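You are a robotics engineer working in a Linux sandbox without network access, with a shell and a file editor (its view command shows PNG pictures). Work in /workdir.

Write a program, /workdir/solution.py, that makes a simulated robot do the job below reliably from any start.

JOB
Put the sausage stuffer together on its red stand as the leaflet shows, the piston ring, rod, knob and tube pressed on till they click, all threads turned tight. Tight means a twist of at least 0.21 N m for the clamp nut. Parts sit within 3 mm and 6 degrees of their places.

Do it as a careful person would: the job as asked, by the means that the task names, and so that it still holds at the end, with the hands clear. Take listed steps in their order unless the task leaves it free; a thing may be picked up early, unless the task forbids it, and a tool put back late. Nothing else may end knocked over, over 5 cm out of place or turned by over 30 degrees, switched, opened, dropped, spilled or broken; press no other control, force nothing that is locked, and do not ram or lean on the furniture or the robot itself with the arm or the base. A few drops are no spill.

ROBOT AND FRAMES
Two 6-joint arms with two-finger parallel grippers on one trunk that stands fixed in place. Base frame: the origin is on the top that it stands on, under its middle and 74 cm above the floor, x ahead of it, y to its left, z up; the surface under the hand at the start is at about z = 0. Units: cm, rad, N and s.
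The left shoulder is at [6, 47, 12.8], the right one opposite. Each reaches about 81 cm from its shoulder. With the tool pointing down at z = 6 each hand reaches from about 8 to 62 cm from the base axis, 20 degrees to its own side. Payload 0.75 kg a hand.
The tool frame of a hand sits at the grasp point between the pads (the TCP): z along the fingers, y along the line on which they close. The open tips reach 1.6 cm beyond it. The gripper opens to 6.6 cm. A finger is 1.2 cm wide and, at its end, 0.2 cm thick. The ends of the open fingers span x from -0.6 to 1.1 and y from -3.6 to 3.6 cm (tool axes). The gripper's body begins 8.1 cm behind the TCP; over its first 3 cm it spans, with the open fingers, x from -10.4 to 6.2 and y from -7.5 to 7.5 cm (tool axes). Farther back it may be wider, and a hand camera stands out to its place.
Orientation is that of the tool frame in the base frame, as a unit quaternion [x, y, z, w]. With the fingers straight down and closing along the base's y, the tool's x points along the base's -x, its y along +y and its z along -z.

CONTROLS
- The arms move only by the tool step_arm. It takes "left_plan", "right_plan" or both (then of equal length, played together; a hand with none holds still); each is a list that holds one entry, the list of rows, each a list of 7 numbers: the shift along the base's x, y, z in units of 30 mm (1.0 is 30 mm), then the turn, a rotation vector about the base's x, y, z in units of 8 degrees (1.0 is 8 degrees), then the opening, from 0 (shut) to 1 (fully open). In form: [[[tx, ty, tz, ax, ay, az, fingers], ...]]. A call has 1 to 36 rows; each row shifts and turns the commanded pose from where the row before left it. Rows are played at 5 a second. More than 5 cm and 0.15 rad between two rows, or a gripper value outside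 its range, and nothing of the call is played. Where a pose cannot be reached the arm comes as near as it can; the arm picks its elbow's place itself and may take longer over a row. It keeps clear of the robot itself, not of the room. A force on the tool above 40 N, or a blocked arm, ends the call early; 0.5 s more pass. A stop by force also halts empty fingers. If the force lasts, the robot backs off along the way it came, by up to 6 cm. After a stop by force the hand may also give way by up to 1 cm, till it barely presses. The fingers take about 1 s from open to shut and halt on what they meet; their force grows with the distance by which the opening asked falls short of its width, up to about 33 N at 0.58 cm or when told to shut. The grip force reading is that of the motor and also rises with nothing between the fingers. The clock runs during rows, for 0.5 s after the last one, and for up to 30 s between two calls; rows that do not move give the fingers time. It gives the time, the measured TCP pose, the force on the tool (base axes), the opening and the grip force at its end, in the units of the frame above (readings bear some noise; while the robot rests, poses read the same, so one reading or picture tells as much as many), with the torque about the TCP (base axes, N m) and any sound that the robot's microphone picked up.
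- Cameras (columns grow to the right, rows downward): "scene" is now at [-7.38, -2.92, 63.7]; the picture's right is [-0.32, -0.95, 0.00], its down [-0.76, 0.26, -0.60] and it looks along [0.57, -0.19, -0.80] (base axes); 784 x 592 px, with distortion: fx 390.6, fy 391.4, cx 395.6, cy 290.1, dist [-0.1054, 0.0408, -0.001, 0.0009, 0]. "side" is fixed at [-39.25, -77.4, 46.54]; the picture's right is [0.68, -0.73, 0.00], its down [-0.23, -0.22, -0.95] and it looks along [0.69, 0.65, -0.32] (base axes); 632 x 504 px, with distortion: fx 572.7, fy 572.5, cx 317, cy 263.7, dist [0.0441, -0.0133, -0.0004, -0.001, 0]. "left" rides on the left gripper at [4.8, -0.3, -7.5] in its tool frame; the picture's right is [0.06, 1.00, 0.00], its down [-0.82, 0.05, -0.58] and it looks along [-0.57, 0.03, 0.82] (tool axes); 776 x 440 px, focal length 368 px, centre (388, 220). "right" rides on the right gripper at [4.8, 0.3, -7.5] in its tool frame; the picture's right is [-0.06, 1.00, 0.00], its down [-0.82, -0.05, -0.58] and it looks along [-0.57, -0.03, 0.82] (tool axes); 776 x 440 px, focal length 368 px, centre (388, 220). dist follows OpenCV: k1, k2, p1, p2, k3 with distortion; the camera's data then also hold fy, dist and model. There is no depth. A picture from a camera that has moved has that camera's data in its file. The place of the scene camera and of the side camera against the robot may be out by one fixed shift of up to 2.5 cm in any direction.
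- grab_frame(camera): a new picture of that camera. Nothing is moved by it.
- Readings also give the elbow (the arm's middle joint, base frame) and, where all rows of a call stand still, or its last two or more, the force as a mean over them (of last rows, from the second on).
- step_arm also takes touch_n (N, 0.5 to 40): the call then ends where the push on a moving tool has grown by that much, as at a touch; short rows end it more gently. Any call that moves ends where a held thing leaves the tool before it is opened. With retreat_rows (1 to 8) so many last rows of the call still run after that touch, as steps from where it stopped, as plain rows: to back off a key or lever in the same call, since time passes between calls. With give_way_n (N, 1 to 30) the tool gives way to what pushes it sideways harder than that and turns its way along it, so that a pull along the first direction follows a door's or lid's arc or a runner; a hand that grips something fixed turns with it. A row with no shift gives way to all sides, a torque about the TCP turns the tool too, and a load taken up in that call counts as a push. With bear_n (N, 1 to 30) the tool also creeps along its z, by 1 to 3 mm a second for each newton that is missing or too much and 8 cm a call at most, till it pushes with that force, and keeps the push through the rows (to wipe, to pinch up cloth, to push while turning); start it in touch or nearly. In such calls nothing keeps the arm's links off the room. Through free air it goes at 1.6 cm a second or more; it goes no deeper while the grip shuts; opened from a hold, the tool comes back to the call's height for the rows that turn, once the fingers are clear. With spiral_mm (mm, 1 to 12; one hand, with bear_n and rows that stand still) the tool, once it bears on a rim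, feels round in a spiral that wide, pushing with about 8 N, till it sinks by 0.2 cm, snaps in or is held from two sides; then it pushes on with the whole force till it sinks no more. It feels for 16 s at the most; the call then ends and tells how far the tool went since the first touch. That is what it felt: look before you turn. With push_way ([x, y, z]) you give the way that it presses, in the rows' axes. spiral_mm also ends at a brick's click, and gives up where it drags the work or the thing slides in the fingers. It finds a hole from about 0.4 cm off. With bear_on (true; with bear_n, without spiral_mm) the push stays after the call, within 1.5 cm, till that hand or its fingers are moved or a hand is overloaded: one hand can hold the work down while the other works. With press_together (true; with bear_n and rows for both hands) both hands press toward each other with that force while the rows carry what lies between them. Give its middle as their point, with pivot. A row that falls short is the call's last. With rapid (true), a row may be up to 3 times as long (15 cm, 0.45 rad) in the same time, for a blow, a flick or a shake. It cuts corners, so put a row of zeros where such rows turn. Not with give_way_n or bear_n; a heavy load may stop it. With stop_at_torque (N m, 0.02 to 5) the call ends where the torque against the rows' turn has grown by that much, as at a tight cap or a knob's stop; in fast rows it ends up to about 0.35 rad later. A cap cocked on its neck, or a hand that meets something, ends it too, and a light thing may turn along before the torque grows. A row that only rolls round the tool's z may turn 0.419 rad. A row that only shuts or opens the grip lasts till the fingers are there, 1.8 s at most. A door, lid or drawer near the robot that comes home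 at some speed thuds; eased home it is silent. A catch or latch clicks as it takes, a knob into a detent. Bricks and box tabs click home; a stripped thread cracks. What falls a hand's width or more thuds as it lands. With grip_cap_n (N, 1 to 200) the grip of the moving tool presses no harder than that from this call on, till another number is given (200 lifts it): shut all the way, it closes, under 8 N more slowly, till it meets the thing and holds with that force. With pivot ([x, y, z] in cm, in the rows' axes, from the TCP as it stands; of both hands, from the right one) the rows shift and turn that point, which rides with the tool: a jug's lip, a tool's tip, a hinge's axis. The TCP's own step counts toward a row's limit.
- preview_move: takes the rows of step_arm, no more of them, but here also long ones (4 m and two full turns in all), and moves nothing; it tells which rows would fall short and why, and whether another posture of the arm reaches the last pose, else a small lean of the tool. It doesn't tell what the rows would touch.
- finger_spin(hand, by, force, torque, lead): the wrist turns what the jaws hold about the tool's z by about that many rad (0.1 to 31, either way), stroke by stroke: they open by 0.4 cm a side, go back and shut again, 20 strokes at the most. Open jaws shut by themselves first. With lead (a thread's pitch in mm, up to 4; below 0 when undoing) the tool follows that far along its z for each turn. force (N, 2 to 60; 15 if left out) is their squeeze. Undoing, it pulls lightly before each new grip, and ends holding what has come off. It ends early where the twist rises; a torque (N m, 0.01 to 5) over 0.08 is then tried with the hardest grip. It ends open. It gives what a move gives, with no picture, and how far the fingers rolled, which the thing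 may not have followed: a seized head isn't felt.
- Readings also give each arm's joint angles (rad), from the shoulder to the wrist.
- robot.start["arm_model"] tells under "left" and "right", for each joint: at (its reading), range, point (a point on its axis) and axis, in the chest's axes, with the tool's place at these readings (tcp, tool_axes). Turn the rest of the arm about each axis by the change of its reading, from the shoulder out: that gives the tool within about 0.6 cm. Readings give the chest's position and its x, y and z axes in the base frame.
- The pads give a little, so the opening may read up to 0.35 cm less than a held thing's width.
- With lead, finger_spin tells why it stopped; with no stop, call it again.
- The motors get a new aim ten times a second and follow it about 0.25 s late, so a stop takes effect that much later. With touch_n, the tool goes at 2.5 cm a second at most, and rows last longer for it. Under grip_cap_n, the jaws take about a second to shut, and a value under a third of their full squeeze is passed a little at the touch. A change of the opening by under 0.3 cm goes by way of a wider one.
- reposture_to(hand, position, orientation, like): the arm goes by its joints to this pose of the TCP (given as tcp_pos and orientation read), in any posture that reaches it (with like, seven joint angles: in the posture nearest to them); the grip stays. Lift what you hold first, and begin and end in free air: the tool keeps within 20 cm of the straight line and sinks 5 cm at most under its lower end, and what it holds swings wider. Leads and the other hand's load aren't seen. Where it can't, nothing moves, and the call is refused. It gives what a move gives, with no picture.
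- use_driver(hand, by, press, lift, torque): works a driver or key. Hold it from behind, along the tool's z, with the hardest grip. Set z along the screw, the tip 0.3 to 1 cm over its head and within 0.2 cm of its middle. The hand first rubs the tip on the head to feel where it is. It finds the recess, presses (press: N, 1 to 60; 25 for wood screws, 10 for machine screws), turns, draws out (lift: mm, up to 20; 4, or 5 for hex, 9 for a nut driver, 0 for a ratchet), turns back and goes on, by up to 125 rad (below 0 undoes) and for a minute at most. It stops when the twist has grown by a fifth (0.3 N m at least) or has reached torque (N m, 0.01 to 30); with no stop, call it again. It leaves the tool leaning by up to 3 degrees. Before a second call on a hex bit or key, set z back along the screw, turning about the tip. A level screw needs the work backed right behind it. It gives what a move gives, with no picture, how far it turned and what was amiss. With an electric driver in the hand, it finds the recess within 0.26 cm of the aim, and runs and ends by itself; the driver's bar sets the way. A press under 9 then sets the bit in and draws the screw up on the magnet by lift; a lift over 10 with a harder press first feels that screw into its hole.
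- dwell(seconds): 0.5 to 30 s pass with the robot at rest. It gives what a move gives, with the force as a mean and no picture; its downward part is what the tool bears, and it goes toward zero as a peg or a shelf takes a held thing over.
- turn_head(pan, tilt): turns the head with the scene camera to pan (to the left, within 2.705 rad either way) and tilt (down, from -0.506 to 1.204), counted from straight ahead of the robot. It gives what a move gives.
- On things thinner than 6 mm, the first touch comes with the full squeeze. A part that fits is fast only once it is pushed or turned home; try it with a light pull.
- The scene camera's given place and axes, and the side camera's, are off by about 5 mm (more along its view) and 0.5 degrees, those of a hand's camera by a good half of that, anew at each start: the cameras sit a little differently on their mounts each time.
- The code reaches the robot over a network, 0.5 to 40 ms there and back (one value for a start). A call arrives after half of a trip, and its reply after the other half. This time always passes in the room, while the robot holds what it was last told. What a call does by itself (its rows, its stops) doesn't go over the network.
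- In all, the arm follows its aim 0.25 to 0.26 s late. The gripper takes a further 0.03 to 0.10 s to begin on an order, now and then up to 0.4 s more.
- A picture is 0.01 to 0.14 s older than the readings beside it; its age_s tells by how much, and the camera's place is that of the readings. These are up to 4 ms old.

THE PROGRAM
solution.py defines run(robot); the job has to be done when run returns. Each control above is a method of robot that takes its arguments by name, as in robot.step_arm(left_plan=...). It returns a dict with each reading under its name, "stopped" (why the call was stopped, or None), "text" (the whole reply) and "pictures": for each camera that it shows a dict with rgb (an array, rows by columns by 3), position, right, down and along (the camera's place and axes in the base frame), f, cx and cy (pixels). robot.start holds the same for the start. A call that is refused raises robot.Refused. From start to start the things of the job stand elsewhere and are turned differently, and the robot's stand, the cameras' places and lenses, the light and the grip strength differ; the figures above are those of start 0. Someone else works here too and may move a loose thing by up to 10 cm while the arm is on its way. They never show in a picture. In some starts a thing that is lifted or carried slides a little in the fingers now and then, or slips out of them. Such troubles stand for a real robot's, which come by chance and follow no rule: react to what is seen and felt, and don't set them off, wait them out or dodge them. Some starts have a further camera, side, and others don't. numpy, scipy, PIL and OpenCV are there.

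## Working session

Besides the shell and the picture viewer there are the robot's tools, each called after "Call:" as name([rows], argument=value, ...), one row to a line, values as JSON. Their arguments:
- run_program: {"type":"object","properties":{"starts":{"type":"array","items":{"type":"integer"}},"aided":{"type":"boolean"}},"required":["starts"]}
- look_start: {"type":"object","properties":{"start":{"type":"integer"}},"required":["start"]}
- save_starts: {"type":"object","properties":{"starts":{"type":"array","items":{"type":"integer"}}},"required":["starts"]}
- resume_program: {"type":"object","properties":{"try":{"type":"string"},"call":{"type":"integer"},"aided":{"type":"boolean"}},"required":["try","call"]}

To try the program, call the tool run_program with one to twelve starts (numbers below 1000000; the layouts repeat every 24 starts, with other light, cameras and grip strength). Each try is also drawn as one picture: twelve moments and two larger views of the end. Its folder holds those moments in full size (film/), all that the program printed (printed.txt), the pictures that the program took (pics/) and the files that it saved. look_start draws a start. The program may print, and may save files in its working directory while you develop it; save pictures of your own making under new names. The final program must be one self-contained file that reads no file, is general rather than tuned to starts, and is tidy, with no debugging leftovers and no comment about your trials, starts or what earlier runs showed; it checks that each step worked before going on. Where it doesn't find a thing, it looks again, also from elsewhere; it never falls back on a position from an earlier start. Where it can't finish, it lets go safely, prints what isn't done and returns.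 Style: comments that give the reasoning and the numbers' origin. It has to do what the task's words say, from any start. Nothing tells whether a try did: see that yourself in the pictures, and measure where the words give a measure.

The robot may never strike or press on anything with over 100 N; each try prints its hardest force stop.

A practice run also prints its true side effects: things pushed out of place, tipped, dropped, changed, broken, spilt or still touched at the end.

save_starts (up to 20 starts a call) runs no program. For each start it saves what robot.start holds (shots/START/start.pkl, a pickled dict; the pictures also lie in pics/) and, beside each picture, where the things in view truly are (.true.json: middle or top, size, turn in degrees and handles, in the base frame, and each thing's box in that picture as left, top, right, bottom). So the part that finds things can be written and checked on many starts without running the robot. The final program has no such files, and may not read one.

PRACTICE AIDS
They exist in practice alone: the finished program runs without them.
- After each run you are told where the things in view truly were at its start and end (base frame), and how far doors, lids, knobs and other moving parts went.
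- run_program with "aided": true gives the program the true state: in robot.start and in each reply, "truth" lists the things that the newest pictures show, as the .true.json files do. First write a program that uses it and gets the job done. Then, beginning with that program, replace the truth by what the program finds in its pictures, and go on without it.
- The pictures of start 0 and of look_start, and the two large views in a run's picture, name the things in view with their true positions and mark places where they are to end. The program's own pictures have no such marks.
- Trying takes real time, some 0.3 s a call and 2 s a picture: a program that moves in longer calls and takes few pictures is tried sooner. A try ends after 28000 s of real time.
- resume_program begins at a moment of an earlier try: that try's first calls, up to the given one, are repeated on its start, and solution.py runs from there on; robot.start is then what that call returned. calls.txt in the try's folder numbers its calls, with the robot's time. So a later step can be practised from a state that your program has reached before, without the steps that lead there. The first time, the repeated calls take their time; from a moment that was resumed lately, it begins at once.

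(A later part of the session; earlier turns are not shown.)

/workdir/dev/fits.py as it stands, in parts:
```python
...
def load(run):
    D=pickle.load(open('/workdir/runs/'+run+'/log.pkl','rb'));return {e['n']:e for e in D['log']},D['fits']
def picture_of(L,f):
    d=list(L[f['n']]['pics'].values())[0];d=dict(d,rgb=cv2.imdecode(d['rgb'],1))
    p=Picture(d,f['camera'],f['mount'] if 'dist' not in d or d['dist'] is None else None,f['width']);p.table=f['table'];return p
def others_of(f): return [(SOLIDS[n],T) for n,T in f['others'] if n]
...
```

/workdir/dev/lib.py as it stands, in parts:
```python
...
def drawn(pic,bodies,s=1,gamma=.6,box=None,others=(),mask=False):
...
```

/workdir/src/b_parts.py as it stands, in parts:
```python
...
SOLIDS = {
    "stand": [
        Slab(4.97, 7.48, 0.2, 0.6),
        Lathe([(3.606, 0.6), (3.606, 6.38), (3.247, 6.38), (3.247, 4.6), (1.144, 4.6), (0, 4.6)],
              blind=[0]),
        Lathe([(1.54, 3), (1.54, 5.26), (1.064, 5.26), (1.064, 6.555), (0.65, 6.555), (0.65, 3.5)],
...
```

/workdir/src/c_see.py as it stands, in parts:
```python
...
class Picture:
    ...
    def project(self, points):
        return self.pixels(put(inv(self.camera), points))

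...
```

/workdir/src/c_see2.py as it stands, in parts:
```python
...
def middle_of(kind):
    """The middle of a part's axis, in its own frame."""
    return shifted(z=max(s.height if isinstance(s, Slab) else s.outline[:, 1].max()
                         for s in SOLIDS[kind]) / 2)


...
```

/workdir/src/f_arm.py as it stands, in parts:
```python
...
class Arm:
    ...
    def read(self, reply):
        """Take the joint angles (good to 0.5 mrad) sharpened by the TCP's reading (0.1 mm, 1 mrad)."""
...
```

Call:
run_program(starts=[0,1,3,4,7,9], aided=true)

```text
start 0: the program ran to its end; ended at 130 s after 85 calls; force stops 1, the hardest at 40 N; side effects: stuffer ring is still touched; picture: runs/020_start0/film.png
truly, at the start (base frame, cm): base seal middle [31.4, -47.0, 2.0], turned 89.0 degrees; stuffer barrel middle [42.1, -4.0, 6.3], turned -154.0 degrees; piston middle [14.8, -3.5, 1.7], turned 92.0 degrees; yoke bar middle [20.2, -33.0, 0.6], turned -20.0 degrees; guide bush middle [20.3, -24.4, 1.0], turned 6.0 degrees; piston ring middle [40.7, -47.3, 2.1], turned 89.0 degrees; push rod middle [48.2, -47.5, 8.3], turned 89.0 degrees; clamp nut middle [30.0, -8.6, 0.8], turned -50.0 degrees; clamp nut middle [36.0, 5.9, 0.8], turned 88.0 degrees; palm knob middle [26.8, -16.4, 1.7], turned 33.0 degrees; stuffing tube middle [43.2, -35.6, 1.2], turned -60.0 degrees; walnut base middle [32.4, 41.7, 5.7], turned -90.0 degrees; candle middle [29.9, 67.0, 4.4], turned 90.0 degrees; candle middle [36.9, 67.0, 4.4], turned 90.0 degrees; candle cup middle [45.4, 34.2, 1.6], turned 90.0 degrees; candle middle [43.9, 67.0, 4.4], turned 90.0 degrees
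truly, at the end (base frame, cm): base seal middle [35.9, -20.8, 4.9], turned 148.0 degrees; stuffer barrel middle [42.1, -4.0, 6.3], turned -154.0 degrees; piston middle [36.0, -20.7, 6.8], turned 70.0 degrees; yoke bar middle [20.2, -33.0, 0.6], turned -20.0 degrees; guide bush middle [20.3, -24.4, 1.0], turned 6.0 degrees; piston ring middle [36.3, -19.9, 8.2], turned -169.0 degrees; push rod middle [48.2, -47.5, 8.3], turned 89.0 degrees; clamp nut middle [30.0, -8.6, 0.8], turned -50.0 degrees; clamp nut middle [36.0, 5.9, 0.8], turned 88.0 degrees; palm knob middle [26.8, -16.4, 1.7], turned 33.0 degrees; stuffing tube middle [43.2, -35.6, 1.2], turned -60.0 degrees; leaflet middle [61.1, -18.5, 13.3], turned -88.0 degrees; parts rest middle [39.2, -47.2, 1.9], turned -1.0 degrees; antler sleeve middle [39.4, 11.5, 1.7], turned -170.0 degrees; antler sleeve middle [32.4, 11.5, 1.7], turned 140.0 degrees; walnut base middle [32.4, 41.7, 5.7], turned -90.0 degrees
ring: the arm ran into something
Traceback (most recent call last):

start 1: the program ran to its end; ended at 119 s after 80 calls; force stops 1, the hardest at 51 N; side effects: stuffer ring is still touched; picture: runs/020_start1/film.png
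truly, at the start (base frame, cm): base seal middle [25.3, -38.9, 2.0], turned 80.0 degrees; stuffer barrel middle [26.0, 7.0, 6.3], turned 93.0 degrees; piston middle [37.9, -1.6, 1.7], turned 129.0 degrees; yoke bar middle [16.8, -29.6, 0.6], turned -175.0 degrees; guide bush middle [21.3, -3.0, 1.0], turned 137.0 degrees; piston ring middle [34.4, -40.5, 2.1], turned 80.0 degrees; push rod middle [41.8, -41.7, 8.3], turned 80.0 degrees; clamp nut middle [42.5, -13.4, 0.8], turned -70.0 degrees; clamp nut middle [19.1, -21.3, 0.8], turned 147.0 degrees; palm knob middle [9.1, -10.3, 1.7], turned 99.0 degrees; stuffing tube middle [40.4, -28.2, 1.2], turned -58.0 degrees; walnut base middle [27.4, 46.7, 5.7], turned -90.0 degrees; candle cup middle [40.4, 39.2, 1.6], turned 90.0 degrees; leaflet middle [57.3, 46.7, 13.3], turned -90.0 degrees; parts rest middle [33.0, -40.2, 1.9], turned -10.0 degrees; candle middle [31.9, 72.0, 4.4], turned 90.0 degrees
truly, at the end (base frame, cm): base seal middle [31.0, -15.8, 4.9], turned 111.0 degrees; stuffer barrel middle [26.0, 7.0, 6.3], turned 93.0 degrees; piston middle [31.2, -15.5, 6.8], turned 124.0 degrees; yoke bar middle [16.8, -29.6, 0.6], turned -175.0 degrees; guide bush middle [21.3, -3.0, 1.0], turned 137.0 degrees; piston ring middle [31.4, -14.7, 8.5], turned 108.0 degrees; push rod middle [41.8, -41.7, 8.3], turned 80.0 degrees; clamp nut middle [42.5, -13.4, 0.8], turned -70.0 degrees; clamp nut middle [19.1, -21.3, 0.8], turned 147.0 degrees; palm knob middle [9.1, -10.3, 1.7], turned 99.0 degrees; stuffing tube middle [40.4, -28.2, 1.2], turned -58.0 degrees; leaflet middle [57.1, -15.6, 13.3], turned -90.0 degrees; parts rest middle [33.0, -40.2, 1.9], turned -10.0 degrees; walnut base middle [27.4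, 46.7, 5.7], turned -90.0 degrees; antler sleeve middle [34.4, 16.5, 1.7], turned -170.0 degrees; antler sleeve middle [27.4, 16.5, 1.7], turned 140.0 degrees
ring: the arm ran into something
Traceback (most recent call last):

start 3: the program ran to its end; ended at 508 s after 354 calls; force stops 0; side effects: none; picture: runs/020_start3/film.png
truly, at the start (base frame, cm): base seal middle [21.7, -44.4, 2.0], turned 69.0 degrees; stuffer barrel middle [16.4, -0.4, 6.3], turned 85.0 degrees; piston middle [25.4, 5.0, 1.7], turned 17.0 degrees; yoke bar middle [22.5, -13.0, 0.6], turned 24.0 degrees; guide bush middle [46.5, -21.6, 1.0], turned 8.0 degrees; piston ring middle [30.4, -47.7, 2.1], turned 69.0 degrees; push rod middle [37.4, -50.3, 8.3], turned 69.0 degrees; clamp nut middle [35.1, -5.3, 0.8], turned 51.0 degrees; clamp nut middle [37.8, 1.7, 0.8], turned 122.0 degrees; palm knob middle [19.5, -25.8, 1.7], turned 14.0 degrees; stuffing tube middle [39.6, -33.4, 1.2], turned -98.0 degrees; walnut base middle [32.4, 41.7, 5.7], turned -90.0 degrees; parts rest middle [29.0, -47.1, 1.9], turned -21.0 degrees; leaflet middle [62.3, 41.7, 13.3], turned -90.0 degrees; candle cup middle [45.4, 34.2, 1.6], turned 90.0 degrees; candle middle [36.9, 67.0, 4.4], turned 90.0 degrees
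truly, at the end (base frame, cm): base seal middle [35.9, -20.8, 4.9], turned 110.0 degrees; stuffer barrel middle [35.8, -20.7, 11.4], turned 75.0 degrees; piston middle [35.8, -20.7, 6.8], turned -2.0 degrees; yoke bar middle [35.9, -20.8, 18.2], turned 90.0 degrees; guide bush middle [35.9, -20.7, 18.7], turned 17.0 degrees; piston ring middle [35.8, -20.7, 6.4], turned 115.0 degrees; push rod middle [35.8, -20.7, 14.4], turned 121.0 degrees; clamp nut middle [35.9, -26.2, 19.6], turned 105.0 degrees; clamp nut middle [35.9, -15.4, 19.6], turned 36.0 degrees; palm knob middle [35.8, -20.7, 22.4], turned -1.0 degrees; stuffing tube middle [39.6, -33.4, 1.2], turned -98.0 degrees; walnut base middle [32.4, 41.7, 5.7], turned -90.0 degrees; leaflet middle [62.3, 41.7, 13.3], turned -90.0 degrees; leaflet middle [62.3, -20.8, 13.3], turned -90.0 degrees; candle cup middle [45.4, 34.2, 1.6], turned 90.0 degrees; candle middle [36.9, 67.0, 4.4], turned 90.0 degrees
tube: the tube can't be reached
tube: the tube can't be reached
tube: the tube can't be reached
tube: the tube can't be reached
Traceback (most recent call last):

start 4: the program ran to its end; ended at 114 s after 73 calls; force stops 1, the hardest at 42 N; side effects: stuffer piston is still touched; stuffer ring is still touched; picture: runs/020_start4/film.png
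truly, at the start (base frame, cm): base seal middle [25.7, -48.0, 2.0], turned 95.0 degrees; stuffer barrel middle [47.1, -3.8, 6.3], turned -58.0 degrees; piston middle [23.5, -15.3, 1.7], turned 135.0 degrees; yoke bar middle [34.2, -3.8, 0.6], turned -179.0 degrees; guide bush middle [31.0, 5.5, 1.0], turned 179.0 degrees; piston ring middle [34.9, -47.2, 2.1], turned 95.0 degrees; push rod middle [42.4, -46.6, 8.3], turned 95.0 degrees; clamp nut middle [22.1, -5.5, 0.8], turned -170.0 degrees; clamp nut middle [45.2, 5.2, 0.8], turned -2.0 degrees; palm knob middle [24.1, -29.2, 1.7], turned -109.0 degrees; stuffing tube middle [36.7, -36.4, 1.2], turned -84.0 degrees; walnut base middle [32.4, 41.7, 5.7], turned -90.0 degrees; parts rest middle [33.4, -47.3, 1.9], turned 5.0 degrees; leaflet middle [62.3, 41.7, 13.3], turned -90.0 degrees; candle cup middle [45.4, 34.2, 1.6], turned 90.0 degrees; candle middle [36.9, 67.0, 4.4], turned 90.0 degrees
truly, at the end (base frame, cm): base seal middle [36.0, -20.7, 4.9], turned 156.0 degrees; stuffer barrel middle [47.1, -3.8, 6.3], turned -58.0 degrees; piston middle [36.0, -20.6, 6.8], turned 128.0 degrees; yoke bar middle [34.2, -3.8, 0.6], turned -179.0 degrees; guide bush middle [31.0, 5.5, 1.0], turned 179.0 degrees; piston ring middle [36.0, -20.6, 6.5], turned -175.0 degrees; push rod middle [42.4, -46.6, 8.3], turned 95.0 degrees; clamp nut middle [22.1, -5.5, 0.8], turned -170.0 degrees; clamp nut middle [45.2, 5.2, 0.8], turned -2.0 degrees; palm knob middle [24.1, -29.2, 1.7], turned -109.0 degrees; stuffing tube middle [36.7, -36.4, 1.2], turned -84.0 degrees; leaflet middle [62.3, -20.8, 13.3], turned -90.0 degrees; parts rest middle [33.4, -47.3, 1.9], turned 5.0 degrees; walnut base middle [32.4,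 41.7, 5.7], turned -90.0 degrees; leaflet middle [62.3, 41.7, 13.3], turned -90.0 degrees; candle cup middle [45.4, 34.2, 1.6], turned 90.0 degrees
ring: the arm ran into something
Traceback (most recent call last):

start 7: the program ran to its end; ended at 508 s after 355 calls; force stops 0; side effects: none; picture: runs/020_start7/film.png
truly, at the start (base frame, cm): base seal middle [23.6, -38.9, 2.0], turned 92.0 degrees; stuffer barrel middle [41.4, 6.4, 6.3], turned -36.0 degrees; piston middle [31.2, 4.5, 1.7], turned -89.0 degrees; yoke bar middle [9.7, -21.1, 0.6], turned -31.0 degrees; guide bush middle [39.5, -3.9, 1.0], turned -174.0 degrees; piston ring middle [32.8, -38.6, 2.1], turned 92.0 degrees; push rod middle [40.3, -38.4, 8.3], turned 92.0 degrees; clamp nut middle [26.8, -3.6, 0.8], turned 71.0 degrees; clamp nut middle [21.2, -23.9, 0.8], turned 142.0 degrees; palm knob middle [40.8, -18.5, 1.7], turned -135.0 degrees; stuffing tube middle [37.9, -27.9, 1.2], turned -63.0 degrees; walnut base middle [27.4, 46.7, 5.7], turned -90.0 degrees; parts rest middle [31.3, -38.6, 1.9], turned 2.0 degrees; candle cup middle [40.4, 39.2, 1.6], turned 90.0 degrees; leaflet middle [57.3, 46.7, 13.3], turned -90.0 degrees; candle middle [31.9, 72.0, 4.4], turned 90.0 degrees
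truly, at the end (base frame, cm): base seal middle [30.9, -15.7, 4.9], turned 121.0 degrees; stuffer barrel middle [30.9, -15.8, 11.3], turned -28.0 degrees; piston middle [30.8, -15.7, 6.8], turned -76.0 degrees; yoke bar middle [30.8, -15.8, 18.2], turned -90.0 degrees; guide bush middle [30.8, -15.8, 18.7], turned -178.0 degrees; piston ring middle [30.8, -15.7, 6.4], turned 104.0 degrees; push rod middle [30.8, -15.7, 14.4], turned 139.0 degrees; clamp nut middle [30.9, -21.2, 19.6], turned 66.0 degrees; clamp nut middle [30.9, -10.4, 19.6], turned 143.0 degrees; palm knob middle [30.8, -15.7, 22.4], turned -110.0 degrees; stuffing tube middle [37.9, -27.9, 1.2], turned -63.0 degrees; leaflet middle [57.3, -15.8, 13.3], turned -90.0 degrees; walnut base middle [27.4, 46.7, 5.7], turned -90.0 degrees; parts rest middle [31.3, -38.6, 1.9], turned 2.0 degrees; candle cup middle [40.4, 39.2, 1.6], turned 90.0 degrees; leaflet middle [57.3, 46.7, 13.3], turned -90.0 degrees
rod: the rod has been moved
tube: the tube can't be reached
tube: the tube can't be reached
tube: the tube can't be reached
tube: the tube can't be reached
Traceback (most recent call last):

start 9: the program ran to its end; ended at 114 s after 73 calls; force stops 1, the hardest at 42 N; side effects: stuffer piston is still touched; stuffer ring is still touched; picture: runs/020_start9/film.png
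truly, at the start (base frame, cm): base seal middle [10.2, -33.5, 2.0], turned 88.0 degrees; stuffer barrel middle [30.0, 2.9, 6.3], turned -96.0 degrees; piston middle [20.4, -1.5, 1.7], turned 177.0 degrees; yoke bar middle [12.5, -21.6, 0.6], turned 168.0 degrees; guide bush middle [39.1, -5.0, 1.0], turned 68.0 degrees; piston ring middle [19.5, -33.9, 2.1], turned 88.0 degrees; push rod middle [27.0, -34.2, 8.3], turned 88.0 degrees; clamp nut middle [12.4, -8.3, 0.8], turned 118.0 degrees; clamp nut middle [12.7, -14.2, 0.8], turned -51.0 degrees; palm knob middle [23.9, -11.4, 1.7], turned 71.0 degrees; stuffing tube middle [36.8, -27.6, 1.2], turned -53.0 degrees; walnut base middle [27.4, 46.7, 5.7], turned -90.0 degrees; candle cup middle [40.4, 39.2, 1.6], turned 90.0 degrees; leaflet middle [57.3, 46.7, 13.3], turned -90.0 degrees; parts rest middle [18.0, -33.8, 1.9], turned -2.0 degrees; candle middle [31.9, 72.0, 4.4], turned 90.0 degrees
truly, at the end (base frame, cm): base seal middle [30.9, -15.7, 4.9], turned 72.0 degrees; stuffer barrel middle [30.0, 2.9, 6.3], turned -96.0 degrees; piston middle [31.0, -15.8, 6.8], turned 176.0 degrees; yoke bar middle [12.5, -21.6, 0.6], turned 168.0 degrees; guide bush middle [39.1, -5.0, 1.0], turned 68.0 degrees; piston ring middle [31.0, -15.8, 6.4], turned 97.0 degrees; push rod middle [27.0, -34.1, 8.3], turned 89.0 degrees; clamp nut middle [12.4, -8.3, 0.8], turned 118.0 degrees; clamp nut middle [12.7, -14.2, 0.8], turned -51.0 degrees; palm knob middle [23.9, -11.4, 1.7], turned 71.0 degrees; stuffing tube middle [36.8, -27.6, 1.2], turned -53.0 degrees; parts rest middle [18.0, -33.9, 1.9], turned -1.0 degrees; leaflet middle [55.4, -14.8, 13.3], turned -88.0 degrees; walnut base middle [27.4, 46.7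, 5.7], turned -90.0 degrees; antler sleeve middle [34.4, 16.5, 1.7], turned -170.0 degrees; antler sleeve middle [27.4, 16.5, 1.7], turned 140.0 degrees
ring: the arm ran into something
Traceback (most recent call last):
```

```bash
cd /workdir; cat > dev/tr.sh <<'EOF'
#!/bin/bash
# tr.sh run from-step to-step [width] : compact trace
awk -v a=$2 -v b=$3 'BEGIN{s=1} NR==1&&/^@/{s=$2+1} {if (s>=a && s<=b) print} /^= step/{s=$3+1}' /workdir/runs/$1/trace.txt | sed -e 's/  */ /g' -e 's/\[ /[/g' -e 's/ sd\[.*//' -e 's/moved //' -e 's/ step r/ r/' -e 's/, / /g' -e 's/ cpu[0-9]*//' -e 's/(right hand)//' -e 's/; the commanded.*//' -e "s/'//g" | grep -v -e "plan_grasp \[" -e "^ File" -e '^ *[~^]*$' | cut -c1-${4:-420}
EOF
for s in 0 9; do dev/tr.sh 020_start$s 4 4 200 | grep -v -e "fit loose" -e "fit sight" -e "r4 p" | sed -e 's/ Mz.* w/ w/' | sed -n '7,50p' | head -32; done; grep -h "fit check piston" runs/020_*/trace.txt | cut -c1-150
```

```text
 settled 2 [0.5 0.54 -0.08]
 #62 t99.3 r2 p[40.81 -47.5 3.53] F[2.9 0.6 6.3] w6.59 g0.0 
 #63 t100.7 r2 p[40.81 -47.46 3.52] F[-3.1 0.6 0.3] w5.02 g33.3 
> bring [4 5.6]
 #65 pic truth [(ring [4.78 -26.65 4.5] 1 88.0) (believed [4.63 -26.65 4.44])]
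 fit firm ring share 0.76 mm[-0.04 -0.15 0.18] deg[-0.37 0.36 0.01] at[4.63 -26.67 4.1 ] axis[0.14 0.67]
 #66 t110.2 r34 p[36.15 -20.68 11.81] F[1.2 1.6 5.4] w5.02 g32.5 
> enter [0.76]
 #67 pic truth [(ring [0.08 -0.05 10.3] 0 -172.0) (believed [0.06 -0.02 10.3])]
 fit firm ring share 0.76 mm[0.16 -0.01 0.15] deg[-0.27 -0.38 0.02] at[0.06 -0.02 9.95] axis[0.28 -0.16]
 #68 t111.4 r2 p[36.16 -20.79 8.96] F[2.5 1.2 5.3] w5.02 g32.7 
 settled 3 [-0.3 -0.21 1.94]
 #72 t116.5 r3 p[36.22 -20.59 8.24] F[2.4 1.6 15.1] w5.02 g32.7 
 height [0.07 -0.08 0.38]
 #73 t117.6 r3 p[36.2 -20.61 9.4] F[0.3 -0.6 -7.3] w5.02 g32.2 
 height [0.07 -0.05 1.54]
 #74 pic truth [(ring [0.08 0.05 7.9] 10 -174.0) (believed [0.1 0.06 7.88])]
 fit firm ring share 0.76 mm[0.18 0.01 0.08] deg[-0.17 -0.43 0.02] at[0.1 0.06 7.53] axis[0.13 -0.18]
 #75 t118.8 r2 p[35.95 -20.75 8.98] F[9.7 9.6 -0.8] w5.02 g32.0 
 settled 5 [0.53 -1.38 -0.14]
 #82 t127.9 r3 p[36.07 -20.7 8.51] F[3.8 4.5 15.4] w5.02 g32.5 
 height [0.18 -0.08 0.66]
 #83 t129.1 r3 p[35.88 -20.78 9.14] F[1.6 4.3 -12.0] w5.0 g32.3 
 height [0.11 0.14 1.27]
 #84 pic truth [(ring [-0.02 0.05 7.6] 5 -173.0) (believed [-0.1 0.05 7.61])]
 fit firm ring share 0.61 mm[-0.03 -0.03 -0.61] deg[-0.94 1.24 -0.04] at[-0.11 0.04 7.2 ] axis[1.69 1.09]
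 #85 t130.5 r2 p[36.25 -20.09 9.7] F[-4.3 -2.3 -6.2] w5.0 g32.1 stops so far: 1 the hardest at 40 N | stopped in row 2 : the force on the tool passed its limit at 40 N (the readings a
ring: the arm ran into something
Traceback (most recent call last):
> bring [4 5.6]
 #62 pic truth [(ring [-11.42 -18.05 4.6] 0 88.0) (believed [-11.19 -18.04 4.63])]
 fit firm ring share 0.66 mm[-0.17 0.28 1.21] deg[0.37 -0.25 -0.05] at[-11.21 -18.01 4.4 ] axis[-0.43 -0.49]
 #63 t103.0 r29 p[30.94 -15.82 11.55] F[1.7 2.7 5.0] w5.08 g24.7 
> enter [0.76]
 #64 pic truth [(ring [-0.02 0.15 10.3] 0 97.0) (believed [0.05 0.16 10.34])]
 fit firm ring share 0.67 mm[-0.18 0.26 1.18] deg[0.53 -0.15 -0.06] at[0.06 0.16 9.99] axis[0.28 -0.35]
 #65 t104.1 r2 p[30.99 -16.07 8.82] F[2.6 3.4 5.5] w5.08 g24.4 
 settled 0 [0.2 0.58 -0.79]
 height [-0.05 -0.08 0.07]
> press []
 #67 t106.1 r1 p[31.0 -16.1 7.64] F[0.6 0.9 13.0] w5.08 g25.0 
 height [-0.04 -0.07 0.06]
 #68 t107.0 r2 p[31.01 -16.1 7.63] F[2.8 0.8 20.2] w5.08 g24.1 
 height [-0.04 -0.07 0.04]
 #69 t108.2 r3 p[31.02 -16.1 7.62] F[0.8 1.2 23.3] w5.08 g24.6 
 height [-0.01 -0.06 0.03]
 #70 t109.3 r3 p[31.03 -16.1 7.61] F[-1.2 -4.0 26.1] w5.08 g24.5 
 height [0.01 -0.04 0.03]
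 height [0.02 -0.02 0.04]
 #72 t112.1 r5 p[31.05 -16.06 7.57] F[-3.7 -5.8 30.7] w5.09 g25.3 
 height [0.05 0.01 -0. ]
 #73 t114.1 r6 p[31.11 -16.02 7.43] F[-3.4 -4.0 -2.8] w5.1 g25.1 heard: snap | stops so far: 1 the hardest at 42 N | stopped in row 6 : the force on the tool passed its limit at 42 N 
ring: the arm ran into something
Traceback (most recent call last):
```

```bash
cd /workdir; for s in 3 7 4 1; do echo "--- $s"; dev/tr.sh 020_start$s 4 4 170 | grep -v -e "fit sight" -e "r4 p" -e check| sed -e 's/ Mz.* w/ w/' | awk '/> enter/{p=1} p' | grep -v "fit loose"| awk '/height/{printf " %s",$0;next}{printf "\n%s",$0}' | head -18; done; echo; grep -A4 "#74 pic" runs/020_start0/trace.txt | cut -c1-150; grep -h snap runs/020_start[37]/trace.txt | cut -c1-130
```

```text
--- 3

> enter [0.76]
 #63 pic truth [(ring [-0.02 0.15 10.2] 2 114.0) (believed [0.06 0.13 10.24])]
 fit firm ring share 0.79 mm[0.26 0.45 0.87] deg[-0.34 0.12 0. ] at[0.05 0.12 9.93] axis[0.86 1.49]
 #64 t103.0 r2 p[35.88 -20.31 8.84] F[1.2 1.3 4.6] w5.0 g32.7 
 settled 5 [-0.73 0.86 0.5 ]  height [0.01 0.05 0.1 ]
> press []
> let_go [5.6]
 #72 t113.4 r2 p[35.84 -20.27 7.79] F[6.5 5.1 1.0] w5.6 g0.0 
 #73 t114.9 r5 p[35.77 -20.14 11.85] F[0.2 1.0 -7.4] w5.6 g0.1 
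 #74 pic truth [(ring [-0.12 0.05 6.4] 0 114.0)]
= step 4 mount (ring,) done at call 74--- 7

> enter [0.76]
 #59 pic truth [(ring [-0.02 -0.05 10.4] 0 102.0) (believed [-0.02 0.0 10.4])]
 fit firm ring share 0.77 mm[-0.02 0.19 0.52] deg[-0.26 0.3 -0.03] at[-0.02 0. 10.05] axis[0.44 0.13]
 #60 t98.5 r2 p[31.07 -15.85 8.88] F[0.6 0.1 4.1] w5.03 g28.0 
 settled 3 [0.58 -0. -1.06]  height [0.03 -0.02 0.1 ]
> press []
> let_go [5.6]
 #65 t104.7 r2 p[30.98 -15.79 7.82] F[0.7 1.5 -1.7] w5.61 g0.0 
 #66 t106.3 r5 p[31.12 -15.77 11.91] F[0.2 0.8 -7.3] w5.63 g0.1 
 #67 pic truth [(ring [-0.02 -0.15 6.4] 0 102.0)]
= step 4 mount (ring,) done at call 67--- 4

> enter [0.76]
 #61 pic truth [(ring [-0.02 0.05 10.5] 2 -176.0) (believed [0.02 0.11 10.44])]
 fit firm ring share 0.78 mm[0.27 0.71 1.4 ] deg[0.07 0.43 -0.04] at[0.02 0.11 10.15] axis[1.34 1.47]
 #62 t100.2 r3 p[35.84 -20.5 8.63] F[0.8 1.7 4.6] w5.03 g33.2 
 settled 3 [-0.43 -0.23 0.37]
 #66 t105.3 r3 p[35.9 -20.68 7.63] F[3.6 0.6 11.5] w5.03 g32.3   height [-0.07 0.03 0.16]
> press []
 #67 t106.0 r1 p[35.91 -20.67 7.61] F[4.1 2.0 19.2] w5.03 g33.3   height [-0.06 0.02 0.15]
 #68 t106.9 r2 p[35.91 -20.65 7.61] F[2.5 0.7 22.2] w5.03 g32.7   height [-0.03 0.01 0.14]
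 #69 t108.0 r3 p[35.96 -20.61 7.58] F[0.9 -1.3 25.0] w5.03 g33.1   height [0.02 -0.05 0.11]  height [0.05 -0.05 0.12]  height [0.07 -0.07 0.13]
 #72 t112.3 r5 p[36.02 -20.52 7.57] F[-4.4 -4.8 36.0] w5.03 g32.8   height [0.14 -0.11 0.1 ]
 #73 t114.4 r6 p[36.03 -20.46 7.62] F[-2.5 -2.5 4.8] w5.03 g32.5 stops so far: 1 the hardest at 42 N | stopped in row 6 : the force on the tool passed it
ring: the arm ran into something
Traceback (most recent call last):
--- 1

> enter [0.76]
 #67 pic truth [(ring [0.18 0.05 10.3] 0 105.0) (believed [0.16 0.0 10.34])]
 fit firm ring share 0.78 mm[-0.42 -0.39 0.75] deg[-0.46 0.77 -0.02] at[0.16 0. 10. ] axis[-0.03 0.29]
 #68 t107.4 r2 p[31.51 -16.07 8.71] F[2.2 1.3 4.4] w4.98 g32.5 
 settled 0 [-0.19 -0.55 0.9 ]
 #69 t108.5 r3 p[31.54 -16.04 8.15] F[0.7 1.4 14.0] w4.98 g33.0   height [0.1 0.06 0.49]
 #70 t109.7 r3 p[31.54 -16.05 9.34] F[-1.1 -0.1 -7.3] w4.98 g32.4   height [0.08 0.06 1.69]
 #71 pic truth [(ring [0.18 0.05 8.0] 9 106.0) (believed [0.13 0.08 8.02])]
 fit firm ring share 0.79 mm[-0.39 -0.39 0.71] deg[-0.35 0.89 -0.01] at[0.14 0.08 7.66] axis[-0.01 -0.38]
 #72 t110.8 r2 p[31.37 -16.1 8.9] F[7.9 10.6 0.0] w4.98 g33.0 
 settled 2 [-0.11 -0.34 0.89]
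 #75 t114.6 r3 p[31.34 -16.14 8.11] F[1.0 3.0 15.7] w4.98 g33.0   height [0.07 0.09 0.58]
 #76 t115.7 r3 p[31.34 -16.15 9.18] F[-0.3 1.1 -6.8] w4.98 g33.0   height [0.05 0.09 1.67]
 #77 pic truth [(ring [0.18 0.15 8.0] 5 106.0) (believed [0.09 0.09 7.97])]
 fit firm ring share 0.50 mm[-0. -0.2 -0.6] deg[-2.23 1. 0.08] at[0.09 0.08 7.56] axis[1.07 2.08]
 #78 t116.7 r1 p[31.72 -15.26 9.72] F[19.6 27.7 7.7] w4.98 g32.9 
ring: the arm ran into something

  #74 pic truth [('ring', [0.08, 0.05, 7.9], 10, -174.0), ('believed', [0.1, 0.06, 7.88])]
    fit firm ring share 0.76 moved mm[0.18 0.01 0.08] deg[-0.17 -0.43  0.02] at[0.1  0.06 7.53] axis[ 0.13 -0.18] sd[0.03 0.03 0.08]
    fit loose ring share 0.74 moved mm[-0.53 -0.55 -0.01] deg[-6.74  6.41 -0.75] at[0.05 0.   7.53] axis[6.52 6.67] sd[0.05 0.05 0.12]
    fit loose ring share 0.73 moved mm[-0.53 -0.55 -0.01] deg[-6.74  6.41 -0.75] at[ 0.05 -0.    7.53] axis[6.52 6.66] sd[0.05 0.05 0.12]
    fit sight_stand stand share 0.88 moved mm[-0.57  0.01 -0.1 ] deg[ 0.08  0.05 -0.02] at[-0.06  0.   -0.01] axis[ 0.05 -0.08] sd[0.03 0.04 0.08]
  #71 t112.5 step r4  p[35.78, -20.23, 7.79] F[3.3, 0.4, 7.0] Mz0.05 q6 -0.276 w5.0 g33.4 heard: snap
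  #86 t133.1 step r3  p[35.68, -20.34, 17.49] F[1.3, 1.5, 7.6] Mz-0.04 q6 -0.099 w1.05 g33.2 heard: snap
  #351 t505.3 step r2  p[35.84, -20.21, 23.99] F[-0.6, 1.4, 12.8] Mz-0.04 q6 -0.021 w4.2 g32.9 heard: snap
  #64 t103.8 step r4  p[31.06, -15.81, 7.86] F[1.0, 2.5, 5.5] Mz0.04 q6 -0.037 w5.03 g28.6 heard: snap
  #85 t131.3 step r2  p[31.16, -15.63, 17.53] F[5.8, 6.1, 16.7] Mz0.01 q6 -0.035 w1.07 g28.0 heard: snap
  #352 t505.8 step r2  p[31.0, -15.66, 24.07] F[-3.1, -1.4, 10.3] Mz-0.02 q6 -0.035 w4.2 g28.2 heard: snap
```

```bash
cd /workdir; cat > dev/inhand.py <<'EOF'
__name__='x'
exec(open('/workdir/dev/fits.py').read())
L,F=load(sys.argv[1]);ims=[]
for name in sys.argv[2].split(','):
    f=[f for f in F if f['name']==name and f['who']==sys.argv[3]][int(sys.argv[4])]
    p=picture_of(L,f);p.rgb=p.rgb
    im=drawn(p,[(SOLIDS[name],f['T'])],2,box=None,others=others_of(f))
    c=p.project((f['T']@middle_of(name))[:3,3]);im=cv2.getRectSubPix(im,(700,440),(float(c[0]*2),float(max(c[1]*2,220))));ims.append(im)
ims+=[ims[0]*0]*(len(ims)%2)
cv2.imwrite('/workdir/v/a.png',np.vstack([np.hstack(ims[i:i+2]) for i in range(0,len(ims),2)]))
EOF
python dev/inhand.py 020_start3 seal,ring,piston,knob,bush,nut firm 0
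```

```text
(no output)
```

View /workdir/v/a.png

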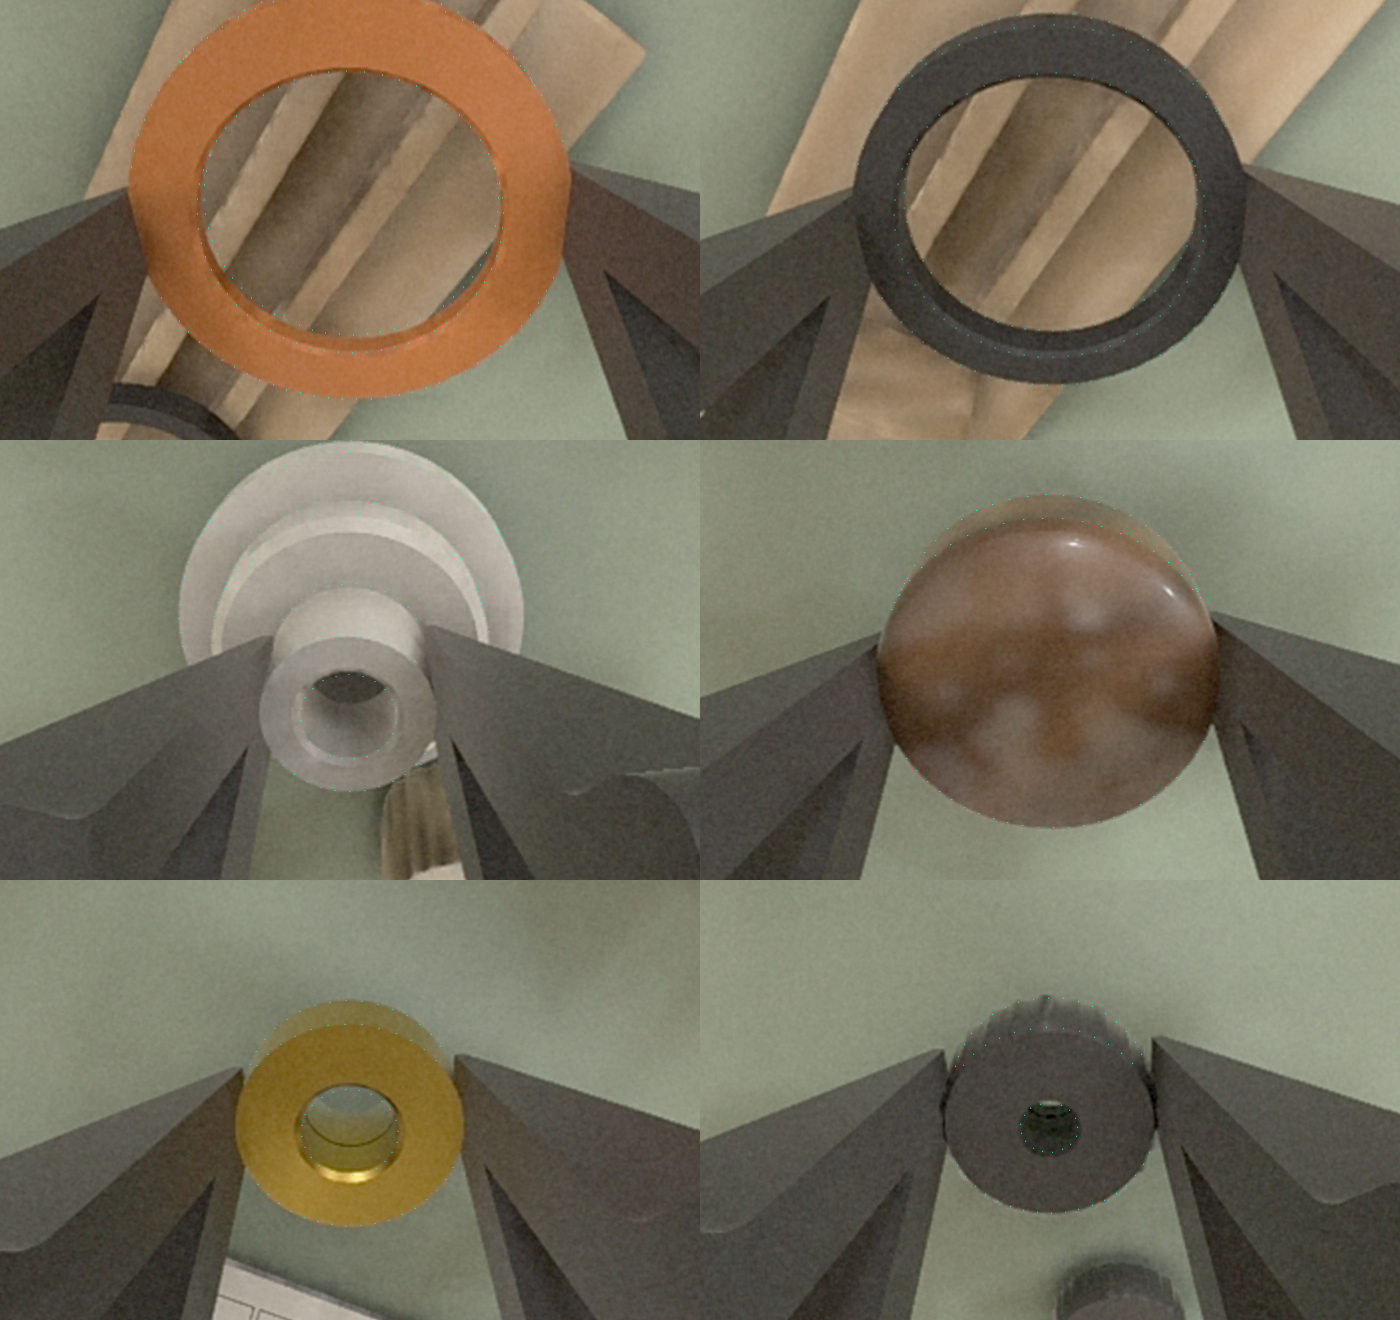

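```bash
cd /workdir; wc -l src/*.py dev/*.py; cat build.sh; ls runs | tail -20
```

```text
   195 src/a_geo.py
    52 src/b_parts.py
   133 src/c_see.py
   154 src/c_see2.py
    68 src/d_kin.py
    82 src/d_kin2.py
    92 src/e_room.py
   232 src/f_arm.py
   447 src/g_job.py
     6 src/h_run.py
    33 dev/boxpnp.py
    32 dev/col.py
    13 dev/col2.py
    14 dev/exp_arm.py
    71 dev/exp_base.py
    55 dev/fitfing.py
    59 dev/fitgeo.py
    29 dev/fitkin.py
    18 dev/fits.py
    80 dev/geo.py
    10 dev/inhand.py
    25 dev/kin.py
    14 dev/lag.py
    42 dev/lagfit.py
     6 dev/lagkf.py
    31 dev/lagkf2.py
    22 dev/lib.py
    35 dev/ov.py
    29 dev/reach.py
    18 dev/rect.py
    18 dev/rough.py
    68 dev/sba.py
    23 dev/shapes.py
    14 dev/show.py
     6 dev/t1.py
    46 dev/t2.py
    19 dev/t3.py
    10 dev/t4.py
    16 dev/t5.py
    21 dev/t6.py
    10 dev/t7.py
    13 dev/t8.py
     9 dev/views.py
   106 dev/wrap.py
  2476 total
#!/bin/bash
# ./build.sh [final | runs/NNN_startS/stateK.pkl]
cd /workdir
if [ "$1" = final ]; then cat src/*.py > solution.py; else cat src/*.py dev/wrap.py > solution.py; fi
if [ -f "$1" ]; then echo "_RESUME = '$(base64 -w0 $1)'" >> solution.py; fi
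python -c "import runpy;runpy.run_path('solution.py')" && echo built
009_start6
009_start9
010_start0
010_start9
011_start0
012_start0
012_start9
013_start0
014_start0
014_start3
014_start9
015_start0
016_start0
017_start0
020_start0
020_start1
020_start3
020_start4
020_start7
020_start9
```

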